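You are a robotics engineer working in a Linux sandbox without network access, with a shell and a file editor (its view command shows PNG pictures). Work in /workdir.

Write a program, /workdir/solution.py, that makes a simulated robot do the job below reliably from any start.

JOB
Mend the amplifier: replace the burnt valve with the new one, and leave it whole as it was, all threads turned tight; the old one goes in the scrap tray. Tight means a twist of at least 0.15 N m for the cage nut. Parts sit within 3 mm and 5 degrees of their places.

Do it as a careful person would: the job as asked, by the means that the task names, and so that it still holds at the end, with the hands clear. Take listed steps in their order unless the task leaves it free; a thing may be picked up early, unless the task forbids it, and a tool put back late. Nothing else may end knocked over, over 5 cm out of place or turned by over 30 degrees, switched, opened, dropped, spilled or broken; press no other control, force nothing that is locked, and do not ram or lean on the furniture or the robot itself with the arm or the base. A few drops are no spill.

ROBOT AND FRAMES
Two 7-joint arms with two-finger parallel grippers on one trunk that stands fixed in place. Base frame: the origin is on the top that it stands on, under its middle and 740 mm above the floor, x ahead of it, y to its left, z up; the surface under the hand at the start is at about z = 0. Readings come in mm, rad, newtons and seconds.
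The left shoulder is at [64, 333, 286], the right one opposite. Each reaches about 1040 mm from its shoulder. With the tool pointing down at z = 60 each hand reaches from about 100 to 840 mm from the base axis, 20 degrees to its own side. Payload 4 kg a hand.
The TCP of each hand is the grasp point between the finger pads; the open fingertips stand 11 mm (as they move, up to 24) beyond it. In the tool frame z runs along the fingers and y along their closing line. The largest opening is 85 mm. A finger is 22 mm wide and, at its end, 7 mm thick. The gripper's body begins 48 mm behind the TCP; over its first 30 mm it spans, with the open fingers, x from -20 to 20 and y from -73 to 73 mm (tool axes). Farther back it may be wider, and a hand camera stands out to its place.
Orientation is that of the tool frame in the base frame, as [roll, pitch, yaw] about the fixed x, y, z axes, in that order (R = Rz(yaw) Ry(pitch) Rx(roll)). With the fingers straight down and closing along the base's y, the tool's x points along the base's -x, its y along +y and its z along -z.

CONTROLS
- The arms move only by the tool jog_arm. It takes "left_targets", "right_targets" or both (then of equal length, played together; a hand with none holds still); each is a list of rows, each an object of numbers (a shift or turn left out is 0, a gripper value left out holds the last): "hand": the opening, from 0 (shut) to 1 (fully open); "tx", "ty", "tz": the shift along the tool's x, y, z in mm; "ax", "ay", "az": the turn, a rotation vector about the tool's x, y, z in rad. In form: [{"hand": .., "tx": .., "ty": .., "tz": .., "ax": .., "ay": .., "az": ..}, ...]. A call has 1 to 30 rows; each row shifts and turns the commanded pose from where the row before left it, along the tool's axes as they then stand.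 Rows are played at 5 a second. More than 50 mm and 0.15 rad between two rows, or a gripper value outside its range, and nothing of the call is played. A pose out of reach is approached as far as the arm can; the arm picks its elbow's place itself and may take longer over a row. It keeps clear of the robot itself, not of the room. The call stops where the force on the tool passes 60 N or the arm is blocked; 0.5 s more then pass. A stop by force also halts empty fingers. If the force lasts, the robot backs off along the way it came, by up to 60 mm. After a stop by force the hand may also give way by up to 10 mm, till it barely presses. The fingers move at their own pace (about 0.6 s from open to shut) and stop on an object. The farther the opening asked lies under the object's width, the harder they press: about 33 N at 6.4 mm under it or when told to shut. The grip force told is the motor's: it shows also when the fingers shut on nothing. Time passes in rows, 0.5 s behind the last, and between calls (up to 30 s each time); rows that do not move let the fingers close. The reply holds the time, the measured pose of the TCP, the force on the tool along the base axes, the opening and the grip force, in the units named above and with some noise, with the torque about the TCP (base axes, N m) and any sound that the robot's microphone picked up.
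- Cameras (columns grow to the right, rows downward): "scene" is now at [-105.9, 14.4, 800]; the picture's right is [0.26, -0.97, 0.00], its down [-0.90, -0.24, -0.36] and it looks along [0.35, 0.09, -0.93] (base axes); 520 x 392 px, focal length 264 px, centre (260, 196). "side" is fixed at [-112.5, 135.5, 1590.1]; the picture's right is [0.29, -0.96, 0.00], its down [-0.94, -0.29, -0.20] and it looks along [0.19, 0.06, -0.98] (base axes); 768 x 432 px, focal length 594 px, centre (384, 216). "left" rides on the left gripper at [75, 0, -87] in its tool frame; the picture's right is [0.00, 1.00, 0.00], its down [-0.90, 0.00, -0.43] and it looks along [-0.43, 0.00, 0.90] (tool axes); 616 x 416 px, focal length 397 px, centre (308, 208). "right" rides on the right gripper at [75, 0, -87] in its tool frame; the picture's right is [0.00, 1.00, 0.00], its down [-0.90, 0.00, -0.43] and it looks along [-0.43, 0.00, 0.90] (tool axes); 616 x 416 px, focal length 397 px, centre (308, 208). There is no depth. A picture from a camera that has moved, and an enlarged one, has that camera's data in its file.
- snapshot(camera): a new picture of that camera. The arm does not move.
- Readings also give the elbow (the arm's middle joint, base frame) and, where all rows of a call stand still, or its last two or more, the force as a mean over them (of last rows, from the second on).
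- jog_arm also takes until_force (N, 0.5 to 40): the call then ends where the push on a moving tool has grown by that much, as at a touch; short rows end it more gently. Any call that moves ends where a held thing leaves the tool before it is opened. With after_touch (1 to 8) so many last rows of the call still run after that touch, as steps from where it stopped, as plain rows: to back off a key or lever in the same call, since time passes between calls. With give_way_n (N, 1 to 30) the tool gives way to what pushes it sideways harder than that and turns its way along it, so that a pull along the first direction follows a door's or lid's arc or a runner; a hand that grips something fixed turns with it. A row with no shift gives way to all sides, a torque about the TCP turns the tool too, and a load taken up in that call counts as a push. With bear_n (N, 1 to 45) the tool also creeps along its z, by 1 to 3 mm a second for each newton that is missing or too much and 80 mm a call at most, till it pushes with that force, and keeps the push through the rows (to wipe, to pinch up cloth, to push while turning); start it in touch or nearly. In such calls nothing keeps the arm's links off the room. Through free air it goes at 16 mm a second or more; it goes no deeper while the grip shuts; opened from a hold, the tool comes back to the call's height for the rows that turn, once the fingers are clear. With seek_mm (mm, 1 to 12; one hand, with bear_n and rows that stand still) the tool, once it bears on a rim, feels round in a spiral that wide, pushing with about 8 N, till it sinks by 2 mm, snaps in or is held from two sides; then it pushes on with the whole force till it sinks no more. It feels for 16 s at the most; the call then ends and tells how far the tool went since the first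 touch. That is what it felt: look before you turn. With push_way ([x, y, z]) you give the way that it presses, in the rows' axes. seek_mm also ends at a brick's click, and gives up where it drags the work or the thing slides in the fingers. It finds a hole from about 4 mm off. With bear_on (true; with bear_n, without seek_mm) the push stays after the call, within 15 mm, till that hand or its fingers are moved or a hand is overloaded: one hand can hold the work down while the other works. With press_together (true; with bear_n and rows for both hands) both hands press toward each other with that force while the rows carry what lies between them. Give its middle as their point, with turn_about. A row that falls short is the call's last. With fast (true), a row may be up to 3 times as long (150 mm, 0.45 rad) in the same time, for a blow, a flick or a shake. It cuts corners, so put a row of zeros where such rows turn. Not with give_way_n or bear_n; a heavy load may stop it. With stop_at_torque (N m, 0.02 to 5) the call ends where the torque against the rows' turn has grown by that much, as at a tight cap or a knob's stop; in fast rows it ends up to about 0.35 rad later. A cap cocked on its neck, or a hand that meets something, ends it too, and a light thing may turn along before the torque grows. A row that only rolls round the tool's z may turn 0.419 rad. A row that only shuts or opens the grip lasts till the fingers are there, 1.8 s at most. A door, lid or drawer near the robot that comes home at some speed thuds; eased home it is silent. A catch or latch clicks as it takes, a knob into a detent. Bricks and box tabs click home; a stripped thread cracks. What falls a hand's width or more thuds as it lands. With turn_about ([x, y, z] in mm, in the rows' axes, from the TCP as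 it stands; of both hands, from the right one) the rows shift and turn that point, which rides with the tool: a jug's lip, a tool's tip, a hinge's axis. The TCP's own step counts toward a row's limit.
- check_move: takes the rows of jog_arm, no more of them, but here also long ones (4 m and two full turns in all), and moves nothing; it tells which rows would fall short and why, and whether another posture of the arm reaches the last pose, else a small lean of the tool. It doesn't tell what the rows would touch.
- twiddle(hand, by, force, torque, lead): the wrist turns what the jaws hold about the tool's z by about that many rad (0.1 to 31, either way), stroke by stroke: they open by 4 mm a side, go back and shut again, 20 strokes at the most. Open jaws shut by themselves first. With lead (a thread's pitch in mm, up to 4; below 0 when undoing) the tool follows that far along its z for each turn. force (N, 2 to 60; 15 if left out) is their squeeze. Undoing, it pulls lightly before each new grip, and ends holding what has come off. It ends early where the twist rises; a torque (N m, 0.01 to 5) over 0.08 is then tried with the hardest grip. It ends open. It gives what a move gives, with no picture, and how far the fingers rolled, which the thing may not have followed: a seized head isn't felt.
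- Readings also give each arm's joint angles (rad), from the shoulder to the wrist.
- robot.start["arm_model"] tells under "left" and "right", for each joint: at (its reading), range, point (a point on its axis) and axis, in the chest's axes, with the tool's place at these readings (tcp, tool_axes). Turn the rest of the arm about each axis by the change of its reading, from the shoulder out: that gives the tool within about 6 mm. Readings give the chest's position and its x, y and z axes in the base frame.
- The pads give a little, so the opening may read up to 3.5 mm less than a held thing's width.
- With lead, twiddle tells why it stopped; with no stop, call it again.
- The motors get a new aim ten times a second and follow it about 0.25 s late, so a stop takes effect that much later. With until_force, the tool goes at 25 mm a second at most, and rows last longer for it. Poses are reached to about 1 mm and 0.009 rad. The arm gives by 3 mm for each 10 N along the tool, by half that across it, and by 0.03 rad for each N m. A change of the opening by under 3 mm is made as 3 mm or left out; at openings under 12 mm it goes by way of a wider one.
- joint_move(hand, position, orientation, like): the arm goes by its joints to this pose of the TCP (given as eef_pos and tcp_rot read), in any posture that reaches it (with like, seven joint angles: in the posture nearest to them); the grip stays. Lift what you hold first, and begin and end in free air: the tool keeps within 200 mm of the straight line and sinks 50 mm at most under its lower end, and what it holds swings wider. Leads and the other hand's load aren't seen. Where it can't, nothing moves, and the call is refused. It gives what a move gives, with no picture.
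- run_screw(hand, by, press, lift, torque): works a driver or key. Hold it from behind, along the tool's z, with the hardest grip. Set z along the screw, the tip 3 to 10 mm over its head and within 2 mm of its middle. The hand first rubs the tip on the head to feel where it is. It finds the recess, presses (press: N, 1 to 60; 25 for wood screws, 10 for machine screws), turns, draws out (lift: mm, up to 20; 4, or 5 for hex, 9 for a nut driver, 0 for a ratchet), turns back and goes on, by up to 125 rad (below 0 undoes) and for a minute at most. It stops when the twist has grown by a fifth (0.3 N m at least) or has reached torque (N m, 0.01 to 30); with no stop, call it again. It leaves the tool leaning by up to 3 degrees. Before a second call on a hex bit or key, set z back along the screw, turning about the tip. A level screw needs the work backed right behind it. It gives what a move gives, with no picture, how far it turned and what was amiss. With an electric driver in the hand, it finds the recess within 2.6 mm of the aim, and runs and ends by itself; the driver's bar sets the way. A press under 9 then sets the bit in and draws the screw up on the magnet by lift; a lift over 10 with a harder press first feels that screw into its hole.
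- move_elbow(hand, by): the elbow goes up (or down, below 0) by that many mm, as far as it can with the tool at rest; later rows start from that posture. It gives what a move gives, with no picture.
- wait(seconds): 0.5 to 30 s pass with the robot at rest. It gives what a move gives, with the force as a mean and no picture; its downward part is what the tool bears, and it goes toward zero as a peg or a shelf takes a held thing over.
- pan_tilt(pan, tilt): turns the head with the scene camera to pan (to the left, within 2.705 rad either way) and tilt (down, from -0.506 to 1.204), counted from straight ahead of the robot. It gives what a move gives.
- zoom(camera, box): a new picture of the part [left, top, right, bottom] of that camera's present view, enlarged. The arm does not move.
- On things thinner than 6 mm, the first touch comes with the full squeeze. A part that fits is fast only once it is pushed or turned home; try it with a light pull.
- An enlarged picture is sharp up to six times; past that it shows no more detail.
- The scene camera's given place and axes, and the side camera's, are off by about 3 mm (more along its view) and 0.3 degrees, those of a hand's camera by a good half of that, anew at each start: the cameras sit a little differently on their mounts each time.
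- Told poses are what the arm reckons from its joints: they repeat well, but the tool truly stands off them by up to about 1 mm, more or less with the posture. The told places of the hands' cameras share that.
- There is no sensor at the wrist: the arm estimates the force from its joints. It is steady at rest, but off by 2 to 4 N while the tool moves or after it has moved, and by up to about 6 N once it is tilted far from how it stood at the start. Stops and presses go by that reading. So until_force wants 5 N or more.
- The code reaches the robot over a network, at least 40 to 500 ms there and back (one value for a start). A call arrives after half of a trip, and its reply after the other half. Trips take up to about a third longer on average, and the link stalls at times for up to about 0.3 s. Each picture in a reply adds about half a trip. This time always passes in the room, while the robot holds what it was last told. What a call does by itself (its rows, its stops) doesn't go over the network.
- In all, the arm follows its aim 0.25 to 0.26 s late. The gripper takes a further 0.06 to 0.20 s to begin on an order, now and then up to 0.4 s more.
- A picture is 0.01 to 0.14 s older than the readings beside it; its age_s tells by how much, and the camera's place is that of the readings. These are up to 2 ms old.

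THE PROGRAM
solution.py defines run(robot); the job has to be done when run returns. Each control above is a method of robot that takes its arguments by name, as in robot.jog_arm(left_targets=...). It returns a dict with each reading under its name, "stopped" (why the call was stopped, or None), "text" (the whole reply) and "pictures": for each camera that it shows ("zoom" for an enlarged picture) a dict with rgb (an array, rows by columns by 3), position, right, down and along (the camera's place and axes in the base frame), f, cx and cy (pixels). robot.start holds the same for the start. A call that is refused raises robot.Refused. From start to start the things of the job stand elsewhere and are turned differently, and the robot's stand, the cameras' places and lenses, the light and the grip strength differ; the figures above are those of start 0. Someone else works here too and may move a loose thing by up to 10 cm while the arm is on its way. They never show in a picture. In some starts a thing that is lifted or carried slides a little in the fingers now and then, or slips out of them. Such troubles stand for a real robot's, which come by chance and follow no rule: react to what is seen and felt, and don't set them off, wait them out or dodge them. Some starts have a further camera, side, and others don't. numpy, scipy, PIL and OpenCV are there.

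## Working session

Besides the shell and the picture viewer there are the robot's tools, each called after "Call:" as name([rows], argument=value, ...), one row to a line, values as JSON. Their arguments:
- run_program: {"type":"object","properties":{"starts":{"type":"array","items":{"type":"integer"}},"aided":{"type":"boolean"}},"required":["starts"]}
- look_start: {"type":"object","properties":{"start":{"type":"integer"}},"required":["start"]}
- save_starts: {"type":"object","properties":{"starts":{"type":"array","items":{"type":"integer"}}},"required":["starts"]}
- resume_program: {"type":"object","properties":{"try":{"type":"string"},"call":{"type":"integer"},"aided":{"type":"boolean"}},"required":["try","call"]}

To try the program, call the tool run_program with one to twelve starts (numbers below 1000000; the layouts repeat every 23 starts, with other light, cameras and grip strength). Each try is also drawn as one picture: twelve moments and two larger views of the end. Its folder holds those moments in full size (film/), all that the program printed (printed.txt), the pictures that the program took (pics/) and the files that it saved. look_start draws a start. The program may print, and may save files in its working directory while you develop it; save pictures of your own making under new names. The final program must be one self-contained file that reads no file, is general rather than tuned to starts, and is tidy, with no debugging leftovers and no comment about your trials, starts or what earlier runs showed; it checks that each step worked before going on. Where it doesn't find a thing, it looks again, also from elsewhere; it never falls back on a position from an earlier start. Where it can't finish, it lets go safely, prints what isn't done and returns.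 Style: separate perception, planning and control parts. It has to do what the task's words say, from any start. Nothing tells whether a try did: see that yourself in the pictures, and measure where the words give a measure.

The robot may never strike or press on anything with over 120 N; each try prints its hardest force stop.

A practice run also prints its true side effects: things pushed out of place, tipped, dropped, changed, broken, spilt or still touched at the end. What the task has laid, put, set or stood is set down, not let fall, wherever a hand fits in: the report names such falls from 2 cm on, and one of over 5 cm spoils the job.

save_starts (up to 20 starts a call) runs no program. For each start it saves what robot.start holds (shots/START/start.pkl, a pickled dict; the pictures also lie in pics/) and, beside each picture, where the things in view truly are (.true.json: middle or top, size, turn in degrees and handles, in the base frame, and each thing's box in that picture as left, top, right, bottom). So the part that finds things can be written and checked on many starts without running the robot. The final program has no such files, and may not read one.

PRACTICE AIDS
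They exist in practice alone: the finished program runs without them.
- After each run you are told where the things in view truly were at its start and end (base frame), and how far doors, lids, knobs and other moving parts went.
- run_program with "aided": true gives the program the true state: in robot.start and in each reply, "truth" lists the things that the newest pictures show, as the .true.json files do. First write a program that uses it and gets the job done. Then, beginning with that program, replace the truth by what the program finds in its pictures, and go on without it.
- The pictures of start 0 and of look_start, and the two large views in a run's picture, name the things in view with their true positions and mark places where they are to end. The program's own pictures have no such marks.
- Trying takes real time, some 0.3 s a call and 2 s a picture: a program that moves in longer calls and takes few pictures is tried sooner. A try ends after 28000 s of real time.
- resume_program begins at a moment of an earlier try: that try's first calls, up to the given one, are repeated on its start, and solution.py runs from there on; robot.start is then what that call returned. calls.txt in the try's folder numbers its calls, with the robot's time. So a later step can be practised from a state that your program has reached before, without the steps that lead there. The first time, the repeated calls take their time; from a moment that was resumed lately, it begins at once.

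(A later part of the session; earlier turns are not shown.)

```bash
cd /workdir/dev; cat src/e_job.py
```

```text
# ======================================================================================================
# Control: the job
# ======================================================================================================

LOOKOUTS = (([300, -60, 430], -0.1), ([270, -300, 400], 0.15), ([290, 30, 430], -0.35))   # hand and head
NUT_TORQUE = 0.25
PRESS_LIMIT = 48.0


class Job:
    def __init__(self, robot):
        self.robot = robot
        self.arm = Arm(robot, "right")
        self.mount = np.zeros(6)
        self.amplifier = self.free = None
        self.cage, self.clamp = Thing(CAGE, offset=0), Thing(CLAMP, offset=0)
        self.parts = [Thing(NUT, offset=-STUD), Thing(NUT, offset=STUD), self.cage,
                      Thing(CAP, offset=-PIN), Thing(CAP, offset=PIN), self.clamp]
        self.tray, self.burnt_valve, self.new_valve = Thing(TRAY), Thing(VALVE), Thing(VALVE)
        self.loose = []         # things that are neither in the amplifier nor in the hand
        self.held = None
        self.lever = None       # from the TCP to the held thing's middle, in the tool's frame
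        self.twist = 0.0        # the held thing's yaw less the hand's
        self.slant = 0.0        # the hand's tilt at which the held thing is level

    def steps(self):
        return ([("find the amplifier, the new valve and the tray", self.prepare)]
                + [(f"take off a {part.kind.name}", self.take_off, part) for part in self.parts]
                + [("put the burnt valve in the scrap tray", self.scrap_burnt_valve),
                   ("plug in the new valve", self.put_in, self.new_valve)]
                + [(f"put back a {part.kind.name}", self.put_in, part) for part in self.parts[::-1]])

    def home(self, thing):
        return home_pose(self.amplifier, thing.kind, thing.offset)

    def boxes(self, but=None):
        closed = self.cage not in self.loose and self.cage is not self.held
        things = [box for thing in self.loose if thing is not but for box in boxes_of(thing)]
        return surroundings(self.free) + amplifier_boxes(self.amplifier, closed) + things

    def free_spots(self, thing):
        """Places on the table for a thing, other than those chosen so far."""
        taken = [Box(part.spot, part.kind.size) for part in {thing, *self.parts} if part.spot is not None]
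        return parking_poses(thing.kind, self.free, self.boxes(but=thing) + taken)

    def choose_spot(self, thing):
        spots = self.free_spots(thing)
        if not spots:
            raise Unfinished(f"there is no room on the table for the {thing.kind.name}")
        thing.spot = spots[0]

    # ---- Looking ----

    def look(self):
        return View(self.robot.snapshot(camera="right")["pictures"]["right"], self.mount)

    def zoom(self, view, place):
        pixel, half = view.project(place[:3]), 80 / view.mm_per_pixel(place)
        corner = np.clip(pixel - half, 0, np.maximum(view.size - 2 * half, 0))
        box = np.minimum([corner, corner + 2 * half], view.size).astype(int).ravel().tolist()
        return View(self.robot.zoom(camera="right", box=box)["pictures"]["zoom"], self.mount)

    def look_from_head(self, lookout):
        place, pan = lookout
        self.arm.travel(place, [120], height=place[2])
        self.robot.pan_tilt(pan=pan, tilt=1.2)
        return View(self.robot.snapshot(camera="scene")["pictures"]["scene"])

    def look_over_amplifier(self):
        self.arm.travel(shifted(self.amplifier, 35, z=290)[:3], self.amplifier[3:], opening=FULL_OPENING)
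        return self.look()

    def prepare(self):
        left = Arm(self.robot, "left")
        for arm in (left, self.arm):
            arm.move([min(arm.aim[0], 300), *arm.aim[1:]])
        left.swing_to_rest()
        if not any(self.survey(self.look_from_head(lookout)) and self.measure_amplifier() for lookout in LOOKOUTS):
            raise Unfinished("the amplifier, the valve stand or the tray was not found")
        self.find(self.new_valve, radius=45)
        for part in sorted(self.parts, key=lambda part: -part.kind.size[0]):
            part.pose = self.home(part)
            self.choose_spot(part)

    def survey(self, view):
        amplifier = find_by_colour(view, AMPLIFIER, is_dark, 130, 180)
        tray = find_by_colour(view, TRAY, is_orange, 20, 90)
        stand = find_by_colour(view, STAND, is_wood, 22, 90)
        if amplifier is None or tray is None or stand is None:
            return False
        self.amplifier, self.free = amplifier, free_table(view)
        self.tray.pose, self.new_valve.pose = tray, stand + [0, 0, IN_STAND, 0]
        self.loose = [self.tray, Thing(STAND, stand), self.new_valve]
        return True

    def measure_amplifier(self):
        """Look at both nuts from several sides. That fixes the amplifier's pose and the camera's mount."""
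        fit = locate(self.look_over_amplifier(), closed_cage_shape, self.amplifier, 25, 5)
        if fit.support < 0.3:
            return False
        sightings, places = [], [home_pose(fit.pose, NUT, offset) for offset in (STUD, -STUD)]
        for index, place in enumerate(places):
            low, high = stroke_range(place)
            for z, yaw in ((265, working_yaw(NUT, place)), (245, high), (218, low)):
                self.arm.travel([*place[:2], z], [yaw], opening=FULL_OPENING if z > 230 else 55)
                view = self.look()
                nut = locate(view, nut_shape, place, 8)
                if nut.support < 0.45:
                    return False
                bore = refine(view, bore_shape, nut.pose, [3, 3, 0, 0]).pose
                sightings.append((view.picture, index, view.project(bore[:3] + [0, 0, 15])))
        self.mount, (first, second) = calibrate(sightings, [place[:2] for place in places])
        self.amplifier = np.array([*(first + second) / 2, 0, bearing(first - second)])
        return abs(apart(first, second) - 2 * STUD) < 1.5

    def amplifier_moved(self, view):
        """Check the amplifier's pose in a picture, and correct it if it is clearly another."""
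        fit = locate(view, chassis_shape, self.amplifier, 8, 2)
        if fit.support < 0.38:
            fit = locate(view, chassis_shape, self.amplifier, 120, 25)
        moved = fit.support > 0.5 and (apart(fit.pose, self.amplifier) > 2.5
                                       or abs(fit.pose[3] - self.amplifier[3]) > 1.2)
        if moved:
            self.amplifier = fit.pose
        return moved

    def hover(self, thing, foot):
        """Go over a part's home, as high as when its foot is held at `foot`. Returns the picture from there."""
        kind = thing.kind
        for _ in range(4):
            home = self.home(thing)
            if self.held:
                self.carry([*home[:2], foot], working_yaw(kind, home, self.slant))
            else:
                self.arm.travel([*home[:2], foot + kind.grip], [working_yaw(kind, home)], opening=kind.opening)
            view = self.look()
            if not self.amplifier_moved(view):
                return view
        raise Unfinished("the amplifier does not stay in place")

    def height_in_place(self, thing, view):
        """How far above its home a part is seen to be; None if it is not seen there."""
        kind = thing.kind
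        fit = locate_height(view, kind.shape, self.home(thing), 3, kind.rim - kind.home + 1)
        return fit.pose[2] - kind.home if fit.support >= (1 if kind is NUT else 0.7) * kind.support else None

    def seen_in_place(self, thing, radius):
        """Correct a thing's pose by a new picture. Returns whether it is seen within a radius of it."""
        swing = 15 if thing.lean == 90 else 0 if thing.kind.round else 2 + radius / 3
        fit = locate(self.look(), thing.shape, thing.pose, radius, swing)
        seen = fit.support >= 0.85 * thing.kind.support
        if seen:
            thing.pose = fit.pose
        return seen

    def go_to_look(self, poses):
        """Take the open hand to each of the poses that it can reach, in turn."""
        for *place, yaw in poses:
            if self.arm.can_follow(self.arm.way_to(place, [yaw])):
                self.arm.travel(place, [yaw], opening=FULL_OPENING)
                yield True

    def is_credible(self, thing, fit):
        """Whether a fit is a good one, and not that of another part."""
        others = [Box(part.pose if part in self.loose else self.home(part), (20, 20, 15)) for part in self.parts
                  if part is not thing and part.kind.round]
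        if thing.kind is VALVE:
            others = [Box(self.amplifier, (2 * SOCKET + 30, 30, DECK)), Box(self.tray.pose, TRAY.size)
                      if thing is self.new_valve else Box(self.new_valve.pose, VALVE.size)]
        place = fit.pose[:3] * [1, 1, 0]
        return fit.support >= thing.kind.support and all(distance_to(other, place) > 0 for other in others)

    def identify(self, thing):
        """Look at a thing from close by, from several sides if need be, and take its pose and lean."""
        boxes = self.boxes(but=thing)
        for _ in self.go_to_look(viewpoints(thing, boxes)[:3]):
            view, guesses = self.look(), []
            if thing.kind in (NUT, CAP):
                guesses = resting_places(view, view.project(thing.pose[:3] + [0, 0, 10]), boxes)
            fit, lean = max((recognise(view, thing.kind, guess, 20) for guess in guesses or [thing.pose]),
                            key=lambda option: option[0].merit)
            if self.is_credible(thing, fit):
                thing.pose, thing.lean = fit.pose, lean
                return True
        return False

    def sightings(self, thing):
        """The fits and leans with which a new picture seems to show a thing, the surest first."""
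        kind, view, boxes = thing.kind, self.look(), self.boxes(but=thing)
        if kind.round:
            radius = kind.size[2] / 2 + 4
            places = [place for pixel in small_things(view, kind.size[0])
                      for place in resting_places(view, pixel, boxes) if self.is_credible(thing, Fit(place, 1, 0))]
            options = [recognise(self.zoom(view, place), kind, place, radius)
                       for place in likeliest(view, kind, places, radius)]
        else:
            options = [recognise(view, kind, np.append(view.meets(view.centre, 0), 90), 150)]
        return sorted((option for option in options if self.is_credible(thing, option[0])),
                      key=lambda option: -option[0].support)[:2]

    def find(self, thing, radius=12):
        """Look for a loose thing where it was last, and then all over the table."""
        if thing.lean == 0 and any(self.go_to_look(viewpoints(thing, self.boxes(but=thing)))):
            if self.seen_in_place(thing, radius):
                return
        elif thing.kind.round and self.identify(thing) and (thing.lean != 90 or self.identify(thing)):
            return
        for _ in self.go_to_look(search_stations(thing.pose)):
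            for fit, thing.lean in self.sightings(thing):
                thing.pose = fit.pose
                if self.identify(thing):
                    return
            self.arm.unwind()
        raise Unfinished(f"the {thing.kind.name} was not found")

    # ---- Holding ----

    def held_pose(self):
        foot = self.arm.position + self.arm.axes @ self.lever - self.held.middle
        return np.append(foot, self.arm.yaw + self.twist)

    def note_hold(self, pose):
        self.lever = self.arm.axes.T @ (pose[:3] + self.held.middle - self.arm.position)
        self.twist = nearest_angle(pose[3] - self.arm.yaw, 0, 360 if self.held.lean else 180)

    def watch_hold(self, view):
        """See how far the held part has slid in the fingers."""
        fit = locate_held(view, self.held, self.held_pose(), self.arm.yaw)
        if fit.support >= 0.8 * self.held.kind.support:
            self.note_hold(fit.pose)

    def check_hold(self, valve):
        """A valve that has slid far down in the fingers as it was lifted is put back, to be taken anew."""
        foot = self.held_pose()[2]
        self.watch_hold(self.look())
        if self.held_pose()[2] < foot - 10 or self.arm.width < self.arm.held_width - 1:
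            self.arm.feel(self.tcp_height(valve.pose[2] - 5))
            self.arm.grip(VALVE.opening)
            self.arm.rise(40, step=15)
            raise Dropped

    def tcp_height(self, foot):
        """The TCP's height at which the held part's foot is at this one."""
        return foot + self.arm.position[2] - self.held_pose()[2]

    def way_to_carry(self, foot, yaw):
        """Waypoints that bring the held part's foot to a place. It is kept low, so that it can't fall far."""
        arm, kind = self.arm, self.held.kind
        hang = self.held.middle - attitude(yaw, self.slant) @ self.lever
        askew = abs(heading(arm.yaw + self.twist)[0]) > 0.5 or abs(yaw - arm.yaw) > 60
        if self.slant or arm.angles[1] or (askew and not kind.round):
            return arm.way_to(foot[:3] + hang, [yaw, self.slant], max(CRUISE, 212 + hang[2]))
        points = low_route(arm.position, foot[:3] + hang, kind, hang[2], self.boxes())
        return [*np.column_stack([points, np.linspace(arm.angles[0], yaw, len(points))]), foot[:3] + hang]

    def carry(self, foot, yaw):
        self.arm.move(*self.way_to_carry(foot, yaw), step=40)

    def bring(self, pose):
        """Move the held part to a pose close by."""
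        now = self.held_pose()
        turn = None if self.held.kind.round else self.arm.yaw + nearest_angle(pose[3] - now[3], 0)
        self.arm.settle(self.arm.position + pose[:3] - now[:3], turn)

    def take_hold(self, thing, width):
        """Shut the fingers. Returns whether the thing, of this width, is between them."""
        opening = self.arm.width
        self.arm.grip(0)
        if abs(self.arm.width - width) > (10 if width == ASKEW_WIDTH else 5 if thing.tumbled else 2.5):
            self.arm.grip(opening)
            return False
        self.held, self.arm.held_width, self.slant = thing, self.arm.width, self.arm.angles[1]
        self.note_hold(thing.pose)
        return True

    def let_go(self, opening):
        self.arm.unload()
        self.held = None
        self.arm.grip(opening)

    def descend_on(self, thing, yaw=None):
        """Lower the open hand round a thing. Returns whether it got deep enough."""
        goal = grasp_point(thing, *self.arm.angles[:2])
        self.arm.settle(goal + [0, 0, 30], yaw)
        if self.arm.feel(goal[2], force=8, step=5) and self.arm.feel(goal[2], force=8):
            if not thing.toppled or self.arm.position[2] > goal[2] + SHALLOW:
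                return False
            goal[2] = self.arm.position[2] + 4
        self.arm.settle(goal, yaw)
        return True

    def reach_for(self, thing, failed):
        """Bring the open hand over a loose thing, for the best grasp that the arm can do. Returns that grasp."""
        for grasp in grasps(thing, self.boxes(but=thing), failed)[:60]:
< truncated lines 295-343 >
...rasp)
                thing.lean = thing.lean or None
                continue
            found = replace(thing)
            thing.lean, self.slant = grasp.lean_after, grasp.tilt_after
            makeshift = found.tumbled or by_ends(found, grasp.yaw) or (self.slant and thing.kind is not VALVE)
            if not thing.lean and not makeshift:
                return
            self.set_right(thing, found, grasp)
            failed.clear()
        raise Unfinished(f"the {thing.kind.name} could not be picked up")

    def set_right(self, thing, found, grasp):
        """Set the held thing down so that the next grasp is a better one."""
        for thing.spot in [thing.spot] * (thing.spot is not None) + self.free_spots(thing):
            for yaw, after in placings(replace(found, spot=thing.spot), grasp, self.boxes()):
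                if self.arm.can_follow(self.way_to_carry(thing.spot, yaw)):
                    self.twist = after.pose[3] - yaw
                    self.set_down(thing, yaw)
                    thing.lean = None if thing.kind.round else 0
                    return
        raise Unfinished(f"the {thing.kind.name} could not be set upright")

    def set_down(self, thing, yaw=90):
        """Set the held thing on the table, at its spot or at another one if something is there."""
        for _ in range(4):
            self.carry(thing.spot[:3] + [0, 0, 30], yaw)
            self.watch_hold(self.look())
            lowest = min(self.tcp_height(-8), 40)       # a part that hangs askew touches late
            if self.arm.feel(lowest) and self.held_pose()[2] > 4:
                self.arm.feel(lowest)
                self.watch_hold(self.look())
            if self.held_pose()[2] < 8:
                thing.pose = self.held_pose() * [1, 1, 0, 1]
                self.let_go(max(self.arm.width + 12, 0 if thing.lean else thing.kind.opening))
                self.loose.append(thing)
                self.arm.rise(40, step=15)
                return True
            self.arm.rise(30, step=10)
            self.choose_spot(thing)
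        raise Unfinished(f"the {thing.kind.name} could not be set down")

    def note_drop(self, thing):
        """After a slip, see whether the part has landed on its seat; otherwise it is loose somewhere below."""
        last, self.held = self.held_pose() if self.held else self.home(thing), None
        level = level_under(last, broad(self.boxes(but=thing))) if thing.kind in (NUT, CAP) else 0
        thing.pose, thing.lean = np.array([*last[:2], level, last[3]]), None
        self.loose += [thing] * (thing not in self.loose)
        if apart(last, self.home(thing)) < 70:
            height = self.height_in_place(thing, self.hover(thing, max(thing.kind.rim + 45, last[2])))
            if height is not None:
                thing.pose, thing.lean = self.home(thing) + [0, 0, height, 0], 0
                self.loose.remove(thing)

    def fetch(self, thing):
        """Get a thing into the hand, from the table or from its place in the amplifier."""
        if thing in self.loose:
            self.pick_up(thing)
        else:
            self.arm.unwind()
            (self.unscrew if thing.kind is NUT else self.pull_out)(thing)
        if thing.kind is VALVE and abs(self.slant - self.arm.angles[1]) < 1:
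            self.check_hold(thing)

    def deliver(self, thing, put_down):
        """Do `put_down` with the thing in the hand, fetching it first, and again if it slips out."""
        for _ in range(5):
            try:
                if not self.held:
                    self.fetch(thing)
                if put_down(thing):
                    return
                if thing.kind is not VALVE:
                    self.set_down(thing)
            except Dropped:
                self.note_drop(thing)
        raise Unfinished(f"the {thing.kind.name} could not be put in its place")

    # ---- Taking apart ----

    def grasp_in_place(self, thing, yaw=None):
        kind, foot = thing.kind, thing.pose[2]
        for _ in range(3):
            self.hover(thing, foot + 40)
            thing.pose = self.home(thing) + [0, 0, foot - kind.home, 0]
            if yaw is not None:
                self.arm.move([*self.arm.aim, yaw])
            if self.descend_on(thing, None if kind.round else thing.pose[3]) and self.take_hold(thing, kind.width):
                return
            self.arm.rise(40, step=15)
        raise Unfinished(f"the {kind.name} could not be gripped")

    def pull_out(self, thing):
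        """Draw a part straight up off its seat, slowly while that holds it back."""
        self.grasp_in_place(thing)
        start = self.arm.position[2]
        while self.arm.position[2] < start + 8 or self.arm.push < -8:
            if self.arm.push < -PRESS_LIMIT or self.arm.aim[2] > start + 40:
                self.arm.rise(GIVE * self.arm.push, step=2)
                self.let_go(thing.kind.opening)
                raise Unfinished(f"the {thing.kind.name} does not come off")
            self.arm.rise(2.5)
        self.arm.rise(25, step=10)

    def unscrew(self, nut):
        """Turn a nut up, half a turn a stroke, until a light pull takes it off."""
        self.grasp_in_place(nut, stroke_range(self.home(nut))[0])
        self.held = self.arm.held_width = None
        for batch, strokes in enumerate((round(13 - 2 * (nut.pose[2] - NUT.home)), 2, 2, 4, 6)):
            for count in range(strokes):
                self.arm.stroke(-1, 21 if count else 15, sink=0 if batch else -0.5)
                if count < strokes - 1:
                    self.arm.stroke(1, 34)
            height = self.arm.position[2]
            nut.pose[2] = height - NUT.grip
            if self.take_hold(nut, NUT.width) and not self.arm.feel(height + 14, force=7, step=2):
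                return
            self.arm.settle([*nut.pose[:2], height])
            self.let_go(34)
            if strokes > 0:
                self.arm.stroke(1, 34)
        raise Unfinished("the cage nut does not come off")

    def take_off(self, part):
        """Take a part off and park it. If it falls into a tight corner, it waits there until more is clear."""
        try:
            self.deliver(part, self.set_down)
        except Unreachable:
            if part.pose[2] > 1:
                raise
            return
        if not self.seen_in_place(part, 6):
            part.lean = None
            self.find(part)

    def scrap_burnt_valve(self):
        valve = self.burnt_valve
        self.arm.unwind()
        valve.offset = find_burnt_side(self.look_over_amplifier(), self.amplifier)
        for offset in (-SOCKET, SOCKET):
            if valve.offset is None:
                valve.offset = find_burnt_side(self.hover(Thing(VALVE, offset=offset), 187), self.amplifier)
        if valve.offset is None:
            raise Unfinished("neither valve looks burnt")
        valve.pose, self.new_valve.offset = self.home(valve), valve.offset
        try:
            self.deliver(valve, self.lay_in_tray)
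        except Unreachable:
            if distance_to(Box(self.tray.pose, TRAY.size), valve.pose[:3]) > 0:
                raise

    def tray_seen(self, radius, swing):
        fit = locate(self.look(), TRAY.shape, self.tray.pose, radius, swing)
        if fit.support >= TRAY.support:
            self.tray.pose = fit.pose
        return fit.support >= TRAY.support

    def go_over_tray(self):
        """Go to where the camera sees the tray, and return a path into it that the arm can follow."""
        for lookout in LOOKOUTS:
            paths = tray_paths(self.tray.pose, self.boxes(but=self.tray)) or [tray_path(self.tray.pose[:2], 160)]
            first = paths[0][0]
            self.arm.travel([*first[:2], 290], [min(first[3], 140)])
            self.arm.move(first)
            if self.tray_seen(20, 8) or self.tray_seen(120, 45):
                for path in tray_paths(self.tray.pose, self.boxes(but=self.tray))[:20]:
                    if self.arm.can_follow(path):
                        return path
                raise Unfinished("the scrap tray is out of reach")
            self.arm.move([*first[:2], 290, 140, 0, 0])
            found = find_by_colour(self.look_from_head(lookout), TRAY, is_orange, 20, 90)
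            self.tray.pose = self.tray.pose if found is None else found
        raise Unfinished("the scrap tray was not found")

    def lay_in_tray(self, _valve):
        for _ in range(4):
            above, tipped, near, down = self.go_over_tray()
            planned, lowest = self.tray.pose, down[2] - 20
            self.arm.move(above, tipped, near)
            landed = self.arm.feel(lowest)
            if landed and self.arm.position[2] > 62:
                landed = self.arm.feel(lowest)
            if landed and self.arm.position[2] < 68 and self.tray_seen(10, 4) and apart(planned, self.tray.pose) < 15:
                self.let_go(VALVE.opening)
                self.arm.move(self.arm.aim - 30 * self.arm.aim_axes[:, 2] + [0, 0, 40], step=20)
            else:
                self.arm.rise(40, step=20)
            self.arm.move(tipped, above)
            inside = not self.held and is_dark(tray_floor(self.look(), self.tray.pose)).mean() > 0.06
            self.arm.move([*above[:2], 290, 140, 0, 0])
            if inside:
                return True
            if not self.held:
                raise Unfinished("the burnt valve is not seen in the scrap tray")
        raise Unfinished("the burnt valve could not be laid in the scrap tray")

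    # ---- Putting together ----

    def enter(self, part):
        """Lower the held part onto its studs, pins or socket, feeling for them. Returns whether it is on."""
        kind = part.kind
        clear = {CAGE: 200, VALVE: 145}.get(kind, kind.rim + 25)
        view = self.hover(part, clear)
        self.watch_hold(view)
        home = self.home(part)
        if kind is VALVE:
            socket = locate(view, socket_shape, home, 3)
            home = socket.pose if socket.support > 0.6 else home
        self.bring(np.array([*home[:2], clear, home[3]]))
        self.arm.feel(self.tcp_height(kind.rim + 8), force=8, step=5)
        self.arm.sounds.clear()
        for shift in probing_offsets(1.3 if kind is VALVE else 1.7):
            self.bring(np.array([*(home[:2] + shift), max(kind.rim, self.held_pose()[2]) + 5, home[3]]))
            touched = self.arm.feel(self.tcp_height(kind.home - 8), force=14 if kind is VALVE else 6, step=2)
            self.watch_hold(self.look())
            if touched and self.held_pose()[2] < kind.entered:
                return True
            self.arm.rise(max(kind.rim - self.held_pose()[2], 0) + 1, step=5)
        self.arm.rise(15, step=5)
        return False

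    def press(self):
        """Push down until something snaps in or the force is as high as it should get."""
        spot = self.arm.position[:2]
        for _ in range(40):
            if self.arm.heard("snap") or self.arm.push > PRESS_LIMIT:
                break
            self.arm.move(self.arm.aim + [*0.6 * (spot - self.arm.position[:2]), -1.5])
        return self.arm.heard("snap")

    def insert(self, part):
        """Put the held part in its place and make it fast. Returns False, still holding it, if it won't go on."""
        kind = part.kind
        if not self.enter(part):
            return False
        snapped = kind in (VALVE, CAP) and self.press()
        self.let_go(min(kind.opening, 42))
        self.arm.rise(35, step=15)
        if kind in (VALVE, CAP) and not snapped:
            self.push_home(part)
        if kind is NUT:
            self.screw_down(part)
        elif kind is not CAP:
            self.check_home(part)
        return True

    def touch_top(self, part):
        """Lay the shut fingertips on a part. Returns how far above its home it is."""
        home = self.home(part)
        seated = home[2] + part.kind.size[2] + FINGERTIP
        self.arm.move([*home[:2], seated + 20, self.arm.angles[0], 0, 0])
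        self.arm.grip(0)
        self.arm.settle([*home[:2], seated + 15])
        self.arm.feel(seated - 5, step=2)
        return self.arm.position[2] - seated

    def push_home(self, part):
        """Press on the top of a part that has not snapped in."""
        done = abs(self.touch_top(part)) < 1.5 or self.press()
        self.arm.rise(35, step=5)
        if not done:
            raise Unfinished(f"the {part.kind.name} does not snap in")

    def check_home(self, part):
        """See that a part sits in its place; where the picture leaves a doubt, feel it."""
        height = self.height_in_place(part, self.look())
        if height is None or abs(height) > 1.5:
            height = self.touch_top(part)
            self.arm.rise(35, step=15)
        if abs(height) > 2.8:
            raise Unfinished(f"the {part.kind.name} does not sit in its place")

    def screw_down(self, nut):
        """Turn a nut that sits on its stud down, until it is both low and tight. In doubt it is tightened anew."""
        tight, allowance = False, 1.2
        for _ in range(8):
            self.arm.unwind()
            height = self.height_in_place(nut, self.hover(nut, NUT.home + 35))
            if height is None:
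                raise Dropped
            if tight and height < allowance:
                return
            nut.pose = self.home(nut) + [0, 0, max(height - 0.5, 0), 0]
            low, high = stroke_range(nut.pose)
            self.arm.move([*self.arm.aim, low if tight else high])
            if not self.descend_on(nut):
                continue
            if tight:
                self.arm.stroke(-1, 15)
                self.arm.grip(34)
                allowance = 2.0
            for _ in range(int((height - 0.8) / 0.5)):
                if self.arm.stroke(1, 21, 0.5, stop_at_torque=0.45):
                    break
                self.arm.stroke(-1, 34)
            tight = self.arm.tighten(NUT_TORQUE)
            self.arm.grip(NUT.opening)
            self.arm.rise(35, step=15)
        raise Unfinished("the cage nut does not get tight")

    def put_in(self, part):
        self.deliver(part, self.insert)

    def withdraw(self):
        """Set down what is still held, and take the hand away."""
        if self.held:
            self.choose_spot(self.held)
            self.set_down(self.held)
        place, yaw, _ = RESTS["right"]
        self.arm.travel(place, [yaw], height=290, opening=FULL_OPENING)


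def run(robot):
    job = Job(robot)
    steps = job.steps()
    try:
        while steps:
            _, action, *arguments = steps[0]
            action(*arguments)
            steps.pop(0)
    except (Unfinished, Dropped, robot.Refused) as reason:
        print(f"Stopped: {reason}. Not done: {'; '.join(step[0] for step in steps)}.")
    try:
        job.withdraw()
    except (Unfinished, Dropped, robot.Refused) as reason:
        print(f"The hand could not be withdrawn: {reason}.")
    if not steps:
        print("The amplifier is mended.")
```

```bash
cd /workdir/dev; sed -n 290,350p src/e_job.py; cat src/d_arm.py
```

```text
        return True

    def reach_for(self, thing, failed):
        """Bring the open hand over a loose thing, for the best grasp that the arm can do. Returns that grasp."""
        for grasp in grasps(thing, self.boxes(but=thing), failed)[:60]:
            tcp = grasp_point(thing, grasp.yaw, grasp.tilt)
            wary = grasp.gap <= ROOMY or thing.tumbled
            hover = [*tcp[:2], max(tcp[2] + 35, CRUISE * wary)]
            way = self.arm.way_to(hover, [grasp.yaw, grasp.tilt])
            if self.arm.can_follow(way + [tcp]):
                self.arm.move(*way, opening=grasp.opening)
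                if wary:
                    self.arm.settle(hover)
                    self.arm.feel(tcp[2] + 35, force=10, step=10)
                return grasp
        raise Unreachable(f"the {thing.kind.name} lies where the hand cannot get at it")

    def under_hand(self, thing, radius):
        """Whether a thing is seen in its place, or cannot be made out there from so close."""
        if thing.lean and thing.kind not in (NUT, CAP):
            return True
        hidden = not in_sight(thing, self.arm.position, self.arm.angles, self.boxes(but=thing))
        return self.seen_in_place(thing, radius) or hidden

    def grasp_loose(self, thing, grasp):
        """Take a thing that lies under the open hand, and lift it. Returns whether that worked."""
        arrived = self.arm.position[2] < grasp_point(thing, grasp.yaw, grasp.tilt)[2] + 39
        if arrived and self.under_hand(thing, 12):
            any_yaw = thing.kind.round and thing.lean != 90 or grasp.width == ASKEW_WIDTH
            yaw = None if any_yaw else nearest_angle(thing.pose[3], grasp.yaw, 90)
            if self.descend_on(thing, yaw) and self.under_hand(thing, 3) and self.take_hold(thing, grasp.width):
                if self.under_hand(thing, 3) or thing.lean or not thing.kind.round:
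                    self.note_hold(thing.pose)
                    self.loose.remove(thing)
                    if thing.toppled:
                        self.arm.loosen()
                    self.arm.rise(30 - min(thing.pose[2], 0), step=10)
                    return True
                self.let_go(grasp.opening)
        self.arm.rise(60, step=20)
        return False

    def pick_up(self, thing):
        """Get a loose thing upright into the hand. One that has fallen over is turned, set down and taken anew."""
        failed = []
        for _ in range(10):
            self.arm.unwind()
            last = thing.pose
            self.find(thing)
            if apart(last, thing.pose) > 10:
                failed.clear()
            grasp = self.reach_for(thing, failed)
            if not self.grasp_loose(thing, grasp):
                failed.append(grasp)
                thing.lean = thing.lean or None
                continue
            found = replace(thing)
            thing.lean, self.slant = grasp.lean_after, grasp.tilt_after
            makeshift = found.tumbled or by_ends(found, grasp.yaw) or (self.slant and thing.kind is not VALVE)
            if not thing.lean and not makeshift:
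                return
# ======================================================================================================
# Control: the arm
# ======================================================================================================

GIVE = 0.3      # mm per N along the tool
RESTS = {"left": ([220, 560, 430], 220, [0.7, -0.43, 1.06, 1.56, 0.38, 1.79, 2.84]),    # place, yaw and posture
         "right": ([300, -150, 330], 90, [0.66, 0.0, 0.0, 1.8, 0.0, 1.4, 0.9])}


class Arm:
    """One arm. A waypoint is (x, y, z), then optionally yaw, tilt and roll as in `attitude`.

    The robot's rows are steps from the commanded pose, so that pose is tracked here as the aim.
    """

    def __init__(self, robot, side):
        self.robot, self.side, self.reply = robot, side, robot.start
        self.sounds = []
        self.held_width = None
        self.angles = np.array([50.0, 0.0, 0.0])
        self.reset_aim()

    def reading(self, name):
        return np.array(self.reply[f"{self.side}_{name}"], float)

    @property
    def position(self):
        return self.reading("eef_pos")

    @property
    def axes(self):
        return Rotation.from_euler("xyz", self.reading("tcp_rot")).as_matrix()

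    @property
    def yaw(self):
        return nearest_angle(bearing(self.axes[:, 0]), self.angles[0], 360)

    @property
    def push(self):
        """The upward force on the tool."""
        return self.reading("ft_force")[2]

    @property
    def width(self):
        return float(self.reading("gripper_width"))

    def reset_aim(self):
        self.aim, self.aim_axes = self.position, self.axes
        if not self.angles[2]:
            self.angles[0] = self.yaw

    def call(self, control, **arguments):
        self.reply = getattr(self.robot, control)(**arguments)
        self.sounds += [line for line in self.reply["text"].splitlines() if line.startswith("heard")]
        return self.reply["stopped"]

    def heard(self, sound):
        return any(sound in line for line in self.sounds)

    def jog(self, rows, **options):
        """Play rows. Returns whether the touch or twist asked for in the options ended them."""
        stopped = self.call("jog_arm", **{f"{self.side}_targets": rows}, **options)
        fell_short = "out of reach" in self.reply["text"]
        as_asked = bool(stopped) and "asked" in stopped
        if as_asked and "until_force" in options:
            self.aim[2] = self.position[2]
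        elif stopped or fell_short:
            self.reset_aim()
        if stopped and not as_asked:
            self.call("wait", seconds=0.6)
        if self.held_width and (self.width < self.held_width / 2 or "left the tool" in (stopped or "")):
            self.held_width = None
            raise Dropped
        if fell_short or (stopped and not as_asked):
            raise Unfinished(f"the {self.side} arm did not get through: {stopped or 'out of reach'}")
        return as_asked

    def rows(self, waypoints, step, turn_step=8):
        """The rows along straight lines through the waypoints, and the aim and angles where they end."""
        rows, aim, aim_axes, angles = [], self.aim, self.aim_axes, self.angles
        for waypoint in waypoints:
            start, run = aim, waypoint[:3] - aim
            swing = np.append(waypoint[3:], angles[len(waypoint) - 3:]) - angles
            leftover = Rotation.from_matrix(attitude(*angles).T @ aim_axes).as_rotvec()
            turning = np.abs(swing).sum() + np.degrees(np.linalg.norm(leftover))
            count = int(max(1, np.ceil(np.linalg.norm(run) / step), np.ceil(turning / turn_step)))
            for share in np.arange(1, count + 1) / count:
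                axes = attitude(*(angles + share * swing)) @ Rotation.from_rotvec((1 - share) * leftover).as_matrix()
                shift = np.round(aim_axes.T @ (start + share * run - aim), 1)
                turn = np.round(Rotation.from_matrix(aim_axes.T @ axes).as_rotvec(), 3)
                rows.append(dict(zip(("tx", "ty", "tz", "ax", "ay", "az"), [*shift.tolist(), *turn.tolist()])))
                aim, aim_axes = aim + aim_axes @ shift, aim_axes @ Rotation.from_rotvec(turn).as_matrix()
            angles = angles + swing
        return rows, (aim, aim_axes, angles)

    def can_follow(self, waypoints):
        rows, _ = self.rows(waypoints, 150, 25)
        reply = self.robot.check_move(**{f"{self.side}_targets": rows[:30]})
        return not reply.get(f"{self.side} hand would fall short")

    def move(self, *waypoints, step=45.0, opening=None):
        """Go through the waypoints and come to rest."""
        rows, end = self.rows(waypoints, step)
        if opening is not None:
            rows[0]["hand"] = min(opening / FULL_OPENING, 1)
        rows += [{"tz": 0.0}] * 2
        self.aim, self.aim_axes, self.angles = end
        for first in range(0, len(rows), 30):
            self.jog(rows[first:first + 30])

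    def rise(self, by, step=45.0):
        self.move(self.aim + [0, 0, by], step=step)

    def feel(self, z, force=6.0, step=3.0):
        """Go up or down until the TCP is at height z or meets something. Returns whether it met something."""
        rows, end = self.rows([self.aim + [0, 0, z - self.position[2]]], step)
        self.aim, self.aim_axes, self.angles = end
        return any(self.jog(rows[first:first + 30], until_force=force) for first in range(0, len(rows), 30))

    def way_to(self, goal, angles, height=CRUISE):
        """Waypoints from free air to a goal, by way of a height at which nothing is in the way."""
        self.aim = self.position
        if apart(self.aim, goal) < 15 and abs(angles[0] - self.angles[0]) < 20:
            height = max(self.aim[2], goal[2])
        up, *across = route(self.aim, goal, max(height, goal[2]))
        angles = np.append(angles, np.zeros(3 - len(angles)))
        return [up] + [[*point, *angles] for point in across]

    def travel(self, goal, angles, height=CRUISE, opening=None):
        self.move(*self.way_to(goal, angles, height), opening=opening)

    def settle(self, goal, yaw=None):
        """Go to a place close by, correcting by the readings."""
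        for _ in range(3):
            miss, turn = goal - self.position, 0.0 if yaw is None else yaw - self.yaw
            if np.hypot(*miss[:2]) < 0.55 and abs(miss[2]) < 1 and abs(turn) < 0.2:
                return
            miss *= 1 if np.linalg.norm(miss) > 2 else 0.7
            self.move([*(self.aim + miss), self.angles[0] + turn], step=20)

    def grip(self, opening):
        if opening:
            self.held_width = None
        self.jog([{"hand": min(opening / FULL_OPENING, 1)}])

    def loosen(self):
        """Hold on with the least squeeze."""
        self.jog([{"hand": (self.width - 2.5) / FULL_OPENING}])

    def stroke(self, way, opening, sink=0.0, **options):
        """Roll the hand by one stroke, clockwise from above if `way` is 1, with the fingers at an opening."""
        sinks = np.diff(np.round(np.linspace(0, sink, 9), 1))
        rows = [{"az": way * STROKE / 8, "tz": float(part)} for part in sinks]
        self.aim = self.aim + sink * self.aim_axes[:, 2]
        self.aim_axes = self.aim_axes @ about_z(np.degrees(way * STROKE))
        self.angles[0] -= np.degrees(way * STROKE) / 2
        twisted = self.jog([{"hand": opening / FULL_OPENING}] + rows, **options)
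        self.angles[0] -= 0 if twisted else np.degrees(way * STROKE) / 2
        return twisted

    def tighten(self, torque):
        """Turn what is between the fingers a little further. Returns whether the torque was reached."""
        stopped = self.call("twiddle", hand=self.side, by=16, lead=1, torque=torque)
        base, _, upper_arm, *_, wrist = np.degrees(self.reading("joint angles"))
        self.angles[0] = base - upper_arm + wrist       # rough, but it tells which way round the hand has gone
        self.reset_aim()
        return bool(stopped) and "torque asked" in stopped

    def unload(self):
        for _ in range(4):
            if self.push > 4:
                self.rise(0.9 * GIVE * self.push, step=2)

    def swing_to_rest(self):
        place, yaw, posture = RESTS[self.side]
        self.call("joint_move", hand=self.side, position=place, like=posture,
                  orientation=Rotation.from_matrix(attitude(yaw)).as_euler("xyz").tolist())
        self.reset_aim()

    def unwind(self):
        """If the upper arm has rolled far over, go to the rest and take up the plain posture there."""
        if abs(self.reading("joint angles")[2]) > 0.9:
            place, yaw, _ = RESTS[self.side]
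            self.travel(place, [yaw], height=290)
            self.call("move_elbow", hand=self.side, by=300)
            self.swing_to_rest()
```

```bash
cd /workdir/dev; cat src/a_head.py
```

```text
"""Replace the burnt valve of the amplifier with the new one.

The right arm takes off the cage nuts, the cage, the clamp caps and the clamp, lays the burnt valve in the
scrap tray, plugs in the new one and puts everything back. Lengths are in mm and angles in degrees. A pose
is (x, y, z, yaw) in the base frame, z being the height of the thing's foot.
"""
from collections import namedtuple
from dataclasses import dataclass, replace
from functools import cached_property
from itertools import product

import cv2
import numpy as np
from scipy import ndimage
from scipy.optimize import least_squares
from scipy.spatial.transform import Rotation


class Unfinished(Exception):
    """A step cannot be done."""


class Unreachable(Unfinished):
    """The hand cannot get at a thing where it lies."""


class Dropped(Exception):
    """A part has left the fingers, or has fallen off its seat."""


# ======================================================================================================
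# Geometry of the parts
# ======================================================================================================

def heading(degrees):
    angle = np.radians(degrees)
    return np.stack([np.cos(angle), np.sin(angle)], -1)


def bearing(vector):
    return float(np.degrees(np.arctan2(vector[1], vector[0])))


def about_z(degrees):
    cos, sin = heading(degrees)
    return np.array([[cos, -sin, 0], [sin, cos, 0], [0, 0, 1]])


def orientation(pose):
    """A thing's axes. After its yaw, the pose of a tumbled thing has a pitch and a roll."""
    return Rotation.from_euler("ZYX", [*pose[3:], 0, 0][:3], degrees=True).as_matrix()


def apart(first, second):
    """Horizontal distance."""
    return float(np.hypot(first[0] - second[0], first[1] - second[1]))


def nearest_angle(angle, wanted, period=180):
    return wanted + (angle - wanted + period / 2) % period - period / 2


def shifted(pose, x=0.0, y=0.0, z=0.0):
    """A pose moved along its own axes."""
    return pose + np.append(about_z(pose[3]) @ [x, y, z], 0)


# An edge is an array of samples, each a point and a tangent in the part's own frame. A shape is a function
# that gives the edges which a camera at `eye` (in that frame) sees.

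def ring(radius, z, x=0.0, y=0.0, arc=(0, 360), count=36):
    way = heading(arc[0] + (arc[1] - arc[0]) * (np.arange(count) + 0.5) / count)
    return np.column_stack([[x, y] + radius * way, np.full(count, z), -way[:, 1], way[:, 0], np.zeros(count)])


def line(start, end, count):
    run = np.subtract(end, start)
    share = (np.arange(count)[:, None] + 0.5) / count
    return np.hstack([start + share * run, np.tile(run / np.linalg.norm(run), (count, 1))])


def oblong(length, width, z, x=0.0, y=0.0, counts=(16, 10)):
    corners = [(x + a * length / 2, y + b * width / 2, z) for a, b in ((-1, -1), (1, -1), (1, 1), (-1, 1))]
    return np.vstack([line(corners[i], corners[(i + 1) % 4], counts[i % 2]) for i in range(4)])


def block(eye, size, z, spacing):
    """The edges that are seen of a block whose middle is at height z."""
    half, edges = np.divide(size, 2), []
    for axis, signs in product(range(3), product((-1, 1), repeat=2)):
        way, run = np.insert(signs, axis, 0), half * np.eye(3)[axis]
        if np.any((eye - [0, 0, z]) * way > half):
            middle = way * half + [0, 0, z]
            edges.append(line(middle - run, middle + run, max(2, int(size[axis] / spacing))))
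    return np.vstack(edges)


def facing_arc(eye, radius, z, width, far=False):
    middle = bearing(eye) + 180 * far
    return ring(radius, z, arc=(middle - width / 2, middle + width / 2), count=20)


def flanks(eye, radius, low, high):
    side = radius * heading(bearing(eye) + 90)
    return np.vstack([line((*way, low), (*way, high), 4) for way in (side, -side)])


def dome(eye, radius, z):
    """The skyline of a half ball whose centre is at height z."""
    sight = eye - [0, 0, z]
    distance = np.linalg.norm(sight)
    across = np.append(heading(bearing(eye) + 90), 0)
    axes = np.array([across, np.cross(sight / distance, across), sight / distance])
    arc = ring(radius * np.sqrt(1 - (radius / distance) ** 2), radius ** 2 / distance, arc=(0, 180), count=20)
    return np.hstack([arc[:, :3] @ axes + [0, 0, z], arc[:, 3:] @ axes])


def bore_shape(_eye):
    return [ring(3.15, 15)]


def nut_shape(eye):
    return bore_shape(eye) + [ring(12.05, 15)]


def cap_shape(eye):
    return [facing_arc(eye, 8.4, 0, 150), facing_arc(eye, 8.65, 16.6, 150, far=True), flanks(eye, 8.8, 2, 15)]


def clamp_shape(_eye):
    holes = ((3.5, 64), (3.5, -64), (11.4, 28), (11.4, -28))
    return [oblong(151.6, 34, 3, counts=(16, 6))] + [ring(radius, 3, x, count=12) for radius, x in holes]


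def cage_shape(_eye):
    return [oblong(225.4, 67.6, 121, counts=(20, 8)), oblong(69, 8.8, 143.7, counts=(12, 6))]


def tumbled_cage_shape(eye):
    """The origin lies in the handle's bar."""
    return [block(eye, (226, 68, 121), -79, 14), block(eye, (70, 9, 9), 0, 5)]


def tumbled_clamp_shape(eye):
    """The origin lies in the handle."""
    return [edge - [0, 0, CLAMP.middle, 0, 0, 0] for edge in clamp_shape(eye)]


def fallen_valve_shape(eye):
    sides = [flanks(eye, 15.4, 13, 32), flanks(eye, 14.6, 36, 56), flanks(eye, 14.6, 56, 76)]
    return sides + [facing_arc(eye, 15.4, 12, 150), facing_arc(eye, 14.6, 75.5, 150)[::2], dome(eye, 14.6, 75.5)]


def valve_shape(eye):
    return [facing_arc(eye, 15.45, 12, 130), facing_arc(eye, 12.95, 35.8, 170), dome(eye, 14.6, 75.5)]


def socket_shape(_eye):
    return [ring(18.05, 12), ring(3.8, 12, count=16)]


def stand_shape(_eye):
    return [oblong(119.6, 54, 22)]


def tray_shape(_eye):
    return [oblong(159, 118, 35)]


def chassis_shape(_eye):
    """The origin lies between the sockets, x runs along the row of studs and y toward the front."""
    deck = oblong(258.2, 177.4, 55, 0, -44.7, counts=(14, 10))
    capacitors = [ring(9.2, 104, x, -100.7, count=20) for x in (-18, 18)]
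    transformers = [oblong(65.3, 29.2, 120.5, x, -96.9, counts=(8, 4)) for x in (-80, 80)]
    return [deck] + capacitors + transformers


def closed_cage_shape(eye):
    cage = [edge + [0, 0, 55, 0, 0, 0] for edge in cage_shape(eye)]
    return cage + [ring(12, 191, x, count=20) for x in (-STUD, STUD)]


def closed_amplifier_shape(eye):
    return chassis_shape(eye)[1:] + closed_cage_shape(eye)


def cylinders(sections, bores):
    """The shape of a part made of cylinders (radius, low, high), with the mouths (radius, z) of its bore."""
    rims = [ring(radius, z, count=int(2.5 * radius)) for radius, *ends in sections for z in ends]
    rims += [ring(radius, z, count=16) for radius, z in bores]

    def shape(eye):
        edges = np.vstack(rims + [flanks(eye, *section) for section in sections])
        rays = edges[:, None, :3] + np.arange(1, 40, 1.5)[:, None] * eye / np.linalg.norm(eye)
        off_axis, z = np.hypot(rays[..., 0], rays[..., 1]), rays[..., 2]
        hidden = [(off_axis < radius - 0.1) & (z > low) & (z < high) for radius, low, high in sections]
        return [edges[~np.any(hidden, axis=(0, 2))]]

    return shape


def leaning(kind, upright, lean):
    """A round part's shape when it rests on the ground, leaning toward x."""
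    turn = orientation([0, 0, 0, 0, lean])
    shift = [0, 0, kind.rest(lean)] - turn @ [0, 0, kind.middle]

    def shape(eye):
        edges = np.vstack(upright((eye - shift) @ turn))
        return [np.hstack([edges[:, :3] @ turn.T + shift, edges[:, 3:] @ turn.T])]

    return shape


STUD, PIN, SOCKET = 96.0, 64.0, 28.0    # their distances from the amplifier's origin


@dataclass(frozen=True, eq=False)
class Kind:
    name: str
    shape: object
    size: tuple
    support: float          # share of its edges that a picture has to confirm
    grip: float = 0.0       # height of the TCP over its foot when it is held
    width: float = 0.0      # opening of the fingers shut on it
    opening: float = 0.0    # opening with which it is approached and left
    home: float = 0.0       # height of its foot when it is in place
    entered: float = 0.0    # its foot comes below this only if it has found its stud, pin or socket
    rim: float = 0.0        # height of its foot when it has missed them
    middle: float = 0.0     # height over its foot of the point about which it is thought to tip
    handle: float = 0.0     # length of its handle

    @property
    def round(self):
        return self.size[0] == self.size[1]

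    def rest(self, lean):
        """The height of its middle over its pose."""
        return {90: self.size[0] / 2, 180: self.size[2] - self.middle}.get(lean, self.middle)


NUT = Kind("cage nut", nut_shape, (24.5, 24.5, 15), 0.6, 27, 23.8, 48, 176, 184, 188, 9.5)
CAGE = Kind("cage", cage_shape, (226, 68, 145), 0.5, 150, 8.8, 40, 55, 59, 70, 139.5, 70)
CAP = Kind("clamp cap", cap_shape, (17, 17, 17.5), 0.7, 27, 16, 35, 146, 152, 157, 9)
CLAMP = Kind("clamp", clamp_shape, (152, 34, 22), 0.5, 30, 6.8, 28, 143, 146.5, 157, 13, 24)
VALVE = Kind("valve", valve_shape, (31, 31, 90), 0.65, 73, 29, 46, 57, 65.5, 69, 55)
STAND = Kind("valve stand", stand_shape, (120, 54, 22), 0.5)
TRAY = Kind("scrap tray", tray_shape, (160, 120, 35), 0.4)
AMPLIFIER = Kind("amplifier", closed_amplifier_shape, (260, 184, 200), 0.45)

IN_STAND = 10.0     # height of the new valve's foot in its stand
DECK = 55.0         # height of the amplifier's chassis

# The shapes of the round parts by their lean: 0 upright, 90 lying with the top toward x, 180 upside down.
POSTURES = {
    NUT: {lean: leaning(NUT, cylinders([(8.05, 0, 3.4), (12.25, 3.4, 15)], [(3.3, 0), (3.3, 15)]), lean)
          for lean in (0, 90, 180)},
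    CAP: {lean: leaning(CAP, cylinders([(8.5, 0, 17.5)], [(2.6, 0)]), lean) for lean in (0, 90, 180)},
    VALVE: {0: valve_shape, 90: leaning(VALVE, fallen_valve_shape, 90)},
}

# For the long parts: their shape when they have tumbled, the length of its bright metal, and likely leans.
TUMBLES = {
    CAGE: (tumbled_cage_shape, CAGE.handle, [(0, roll) for roll in range(-90, 91, 15)]),
    CLAMP: (tumbled_clamp_shape, CLAMP.size[0], list(product(range(-45, 46, 15), (-25, 0, 25)))),
}


@dataclass(eq=False)
class Thing:
    kind: Kind
    pose: np.ndarray = None
    lean: object = 0            # a key of POSTURES, or a long part's (pitch, roll); None while it is not known
    offset: float = None        # its place along the amplifier's row of studs
    spot: np.ndarray = None     # its place on the table while the amplifier is open

    @property
    def tumbled(self):
        return bool(self.lean) and not self.kind.round

    @property
    def toppled(self):
        """Whether it is the cage, leaning or lying on its long side."""
        return self.kind is CAGE and self.tumbled and abs(self.lean[1]) > max(20, abs(self.lean[0]))

    @property
    def shape(self):
        return POSTURES[self.kind][self.lean] if self.lean and self.kind.round else self.kind.shape

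    @property
    def middle(self):
        """From its pose up to its middle."""
        return np.array([0, 0, self.kind.rest(self.lean)])
```

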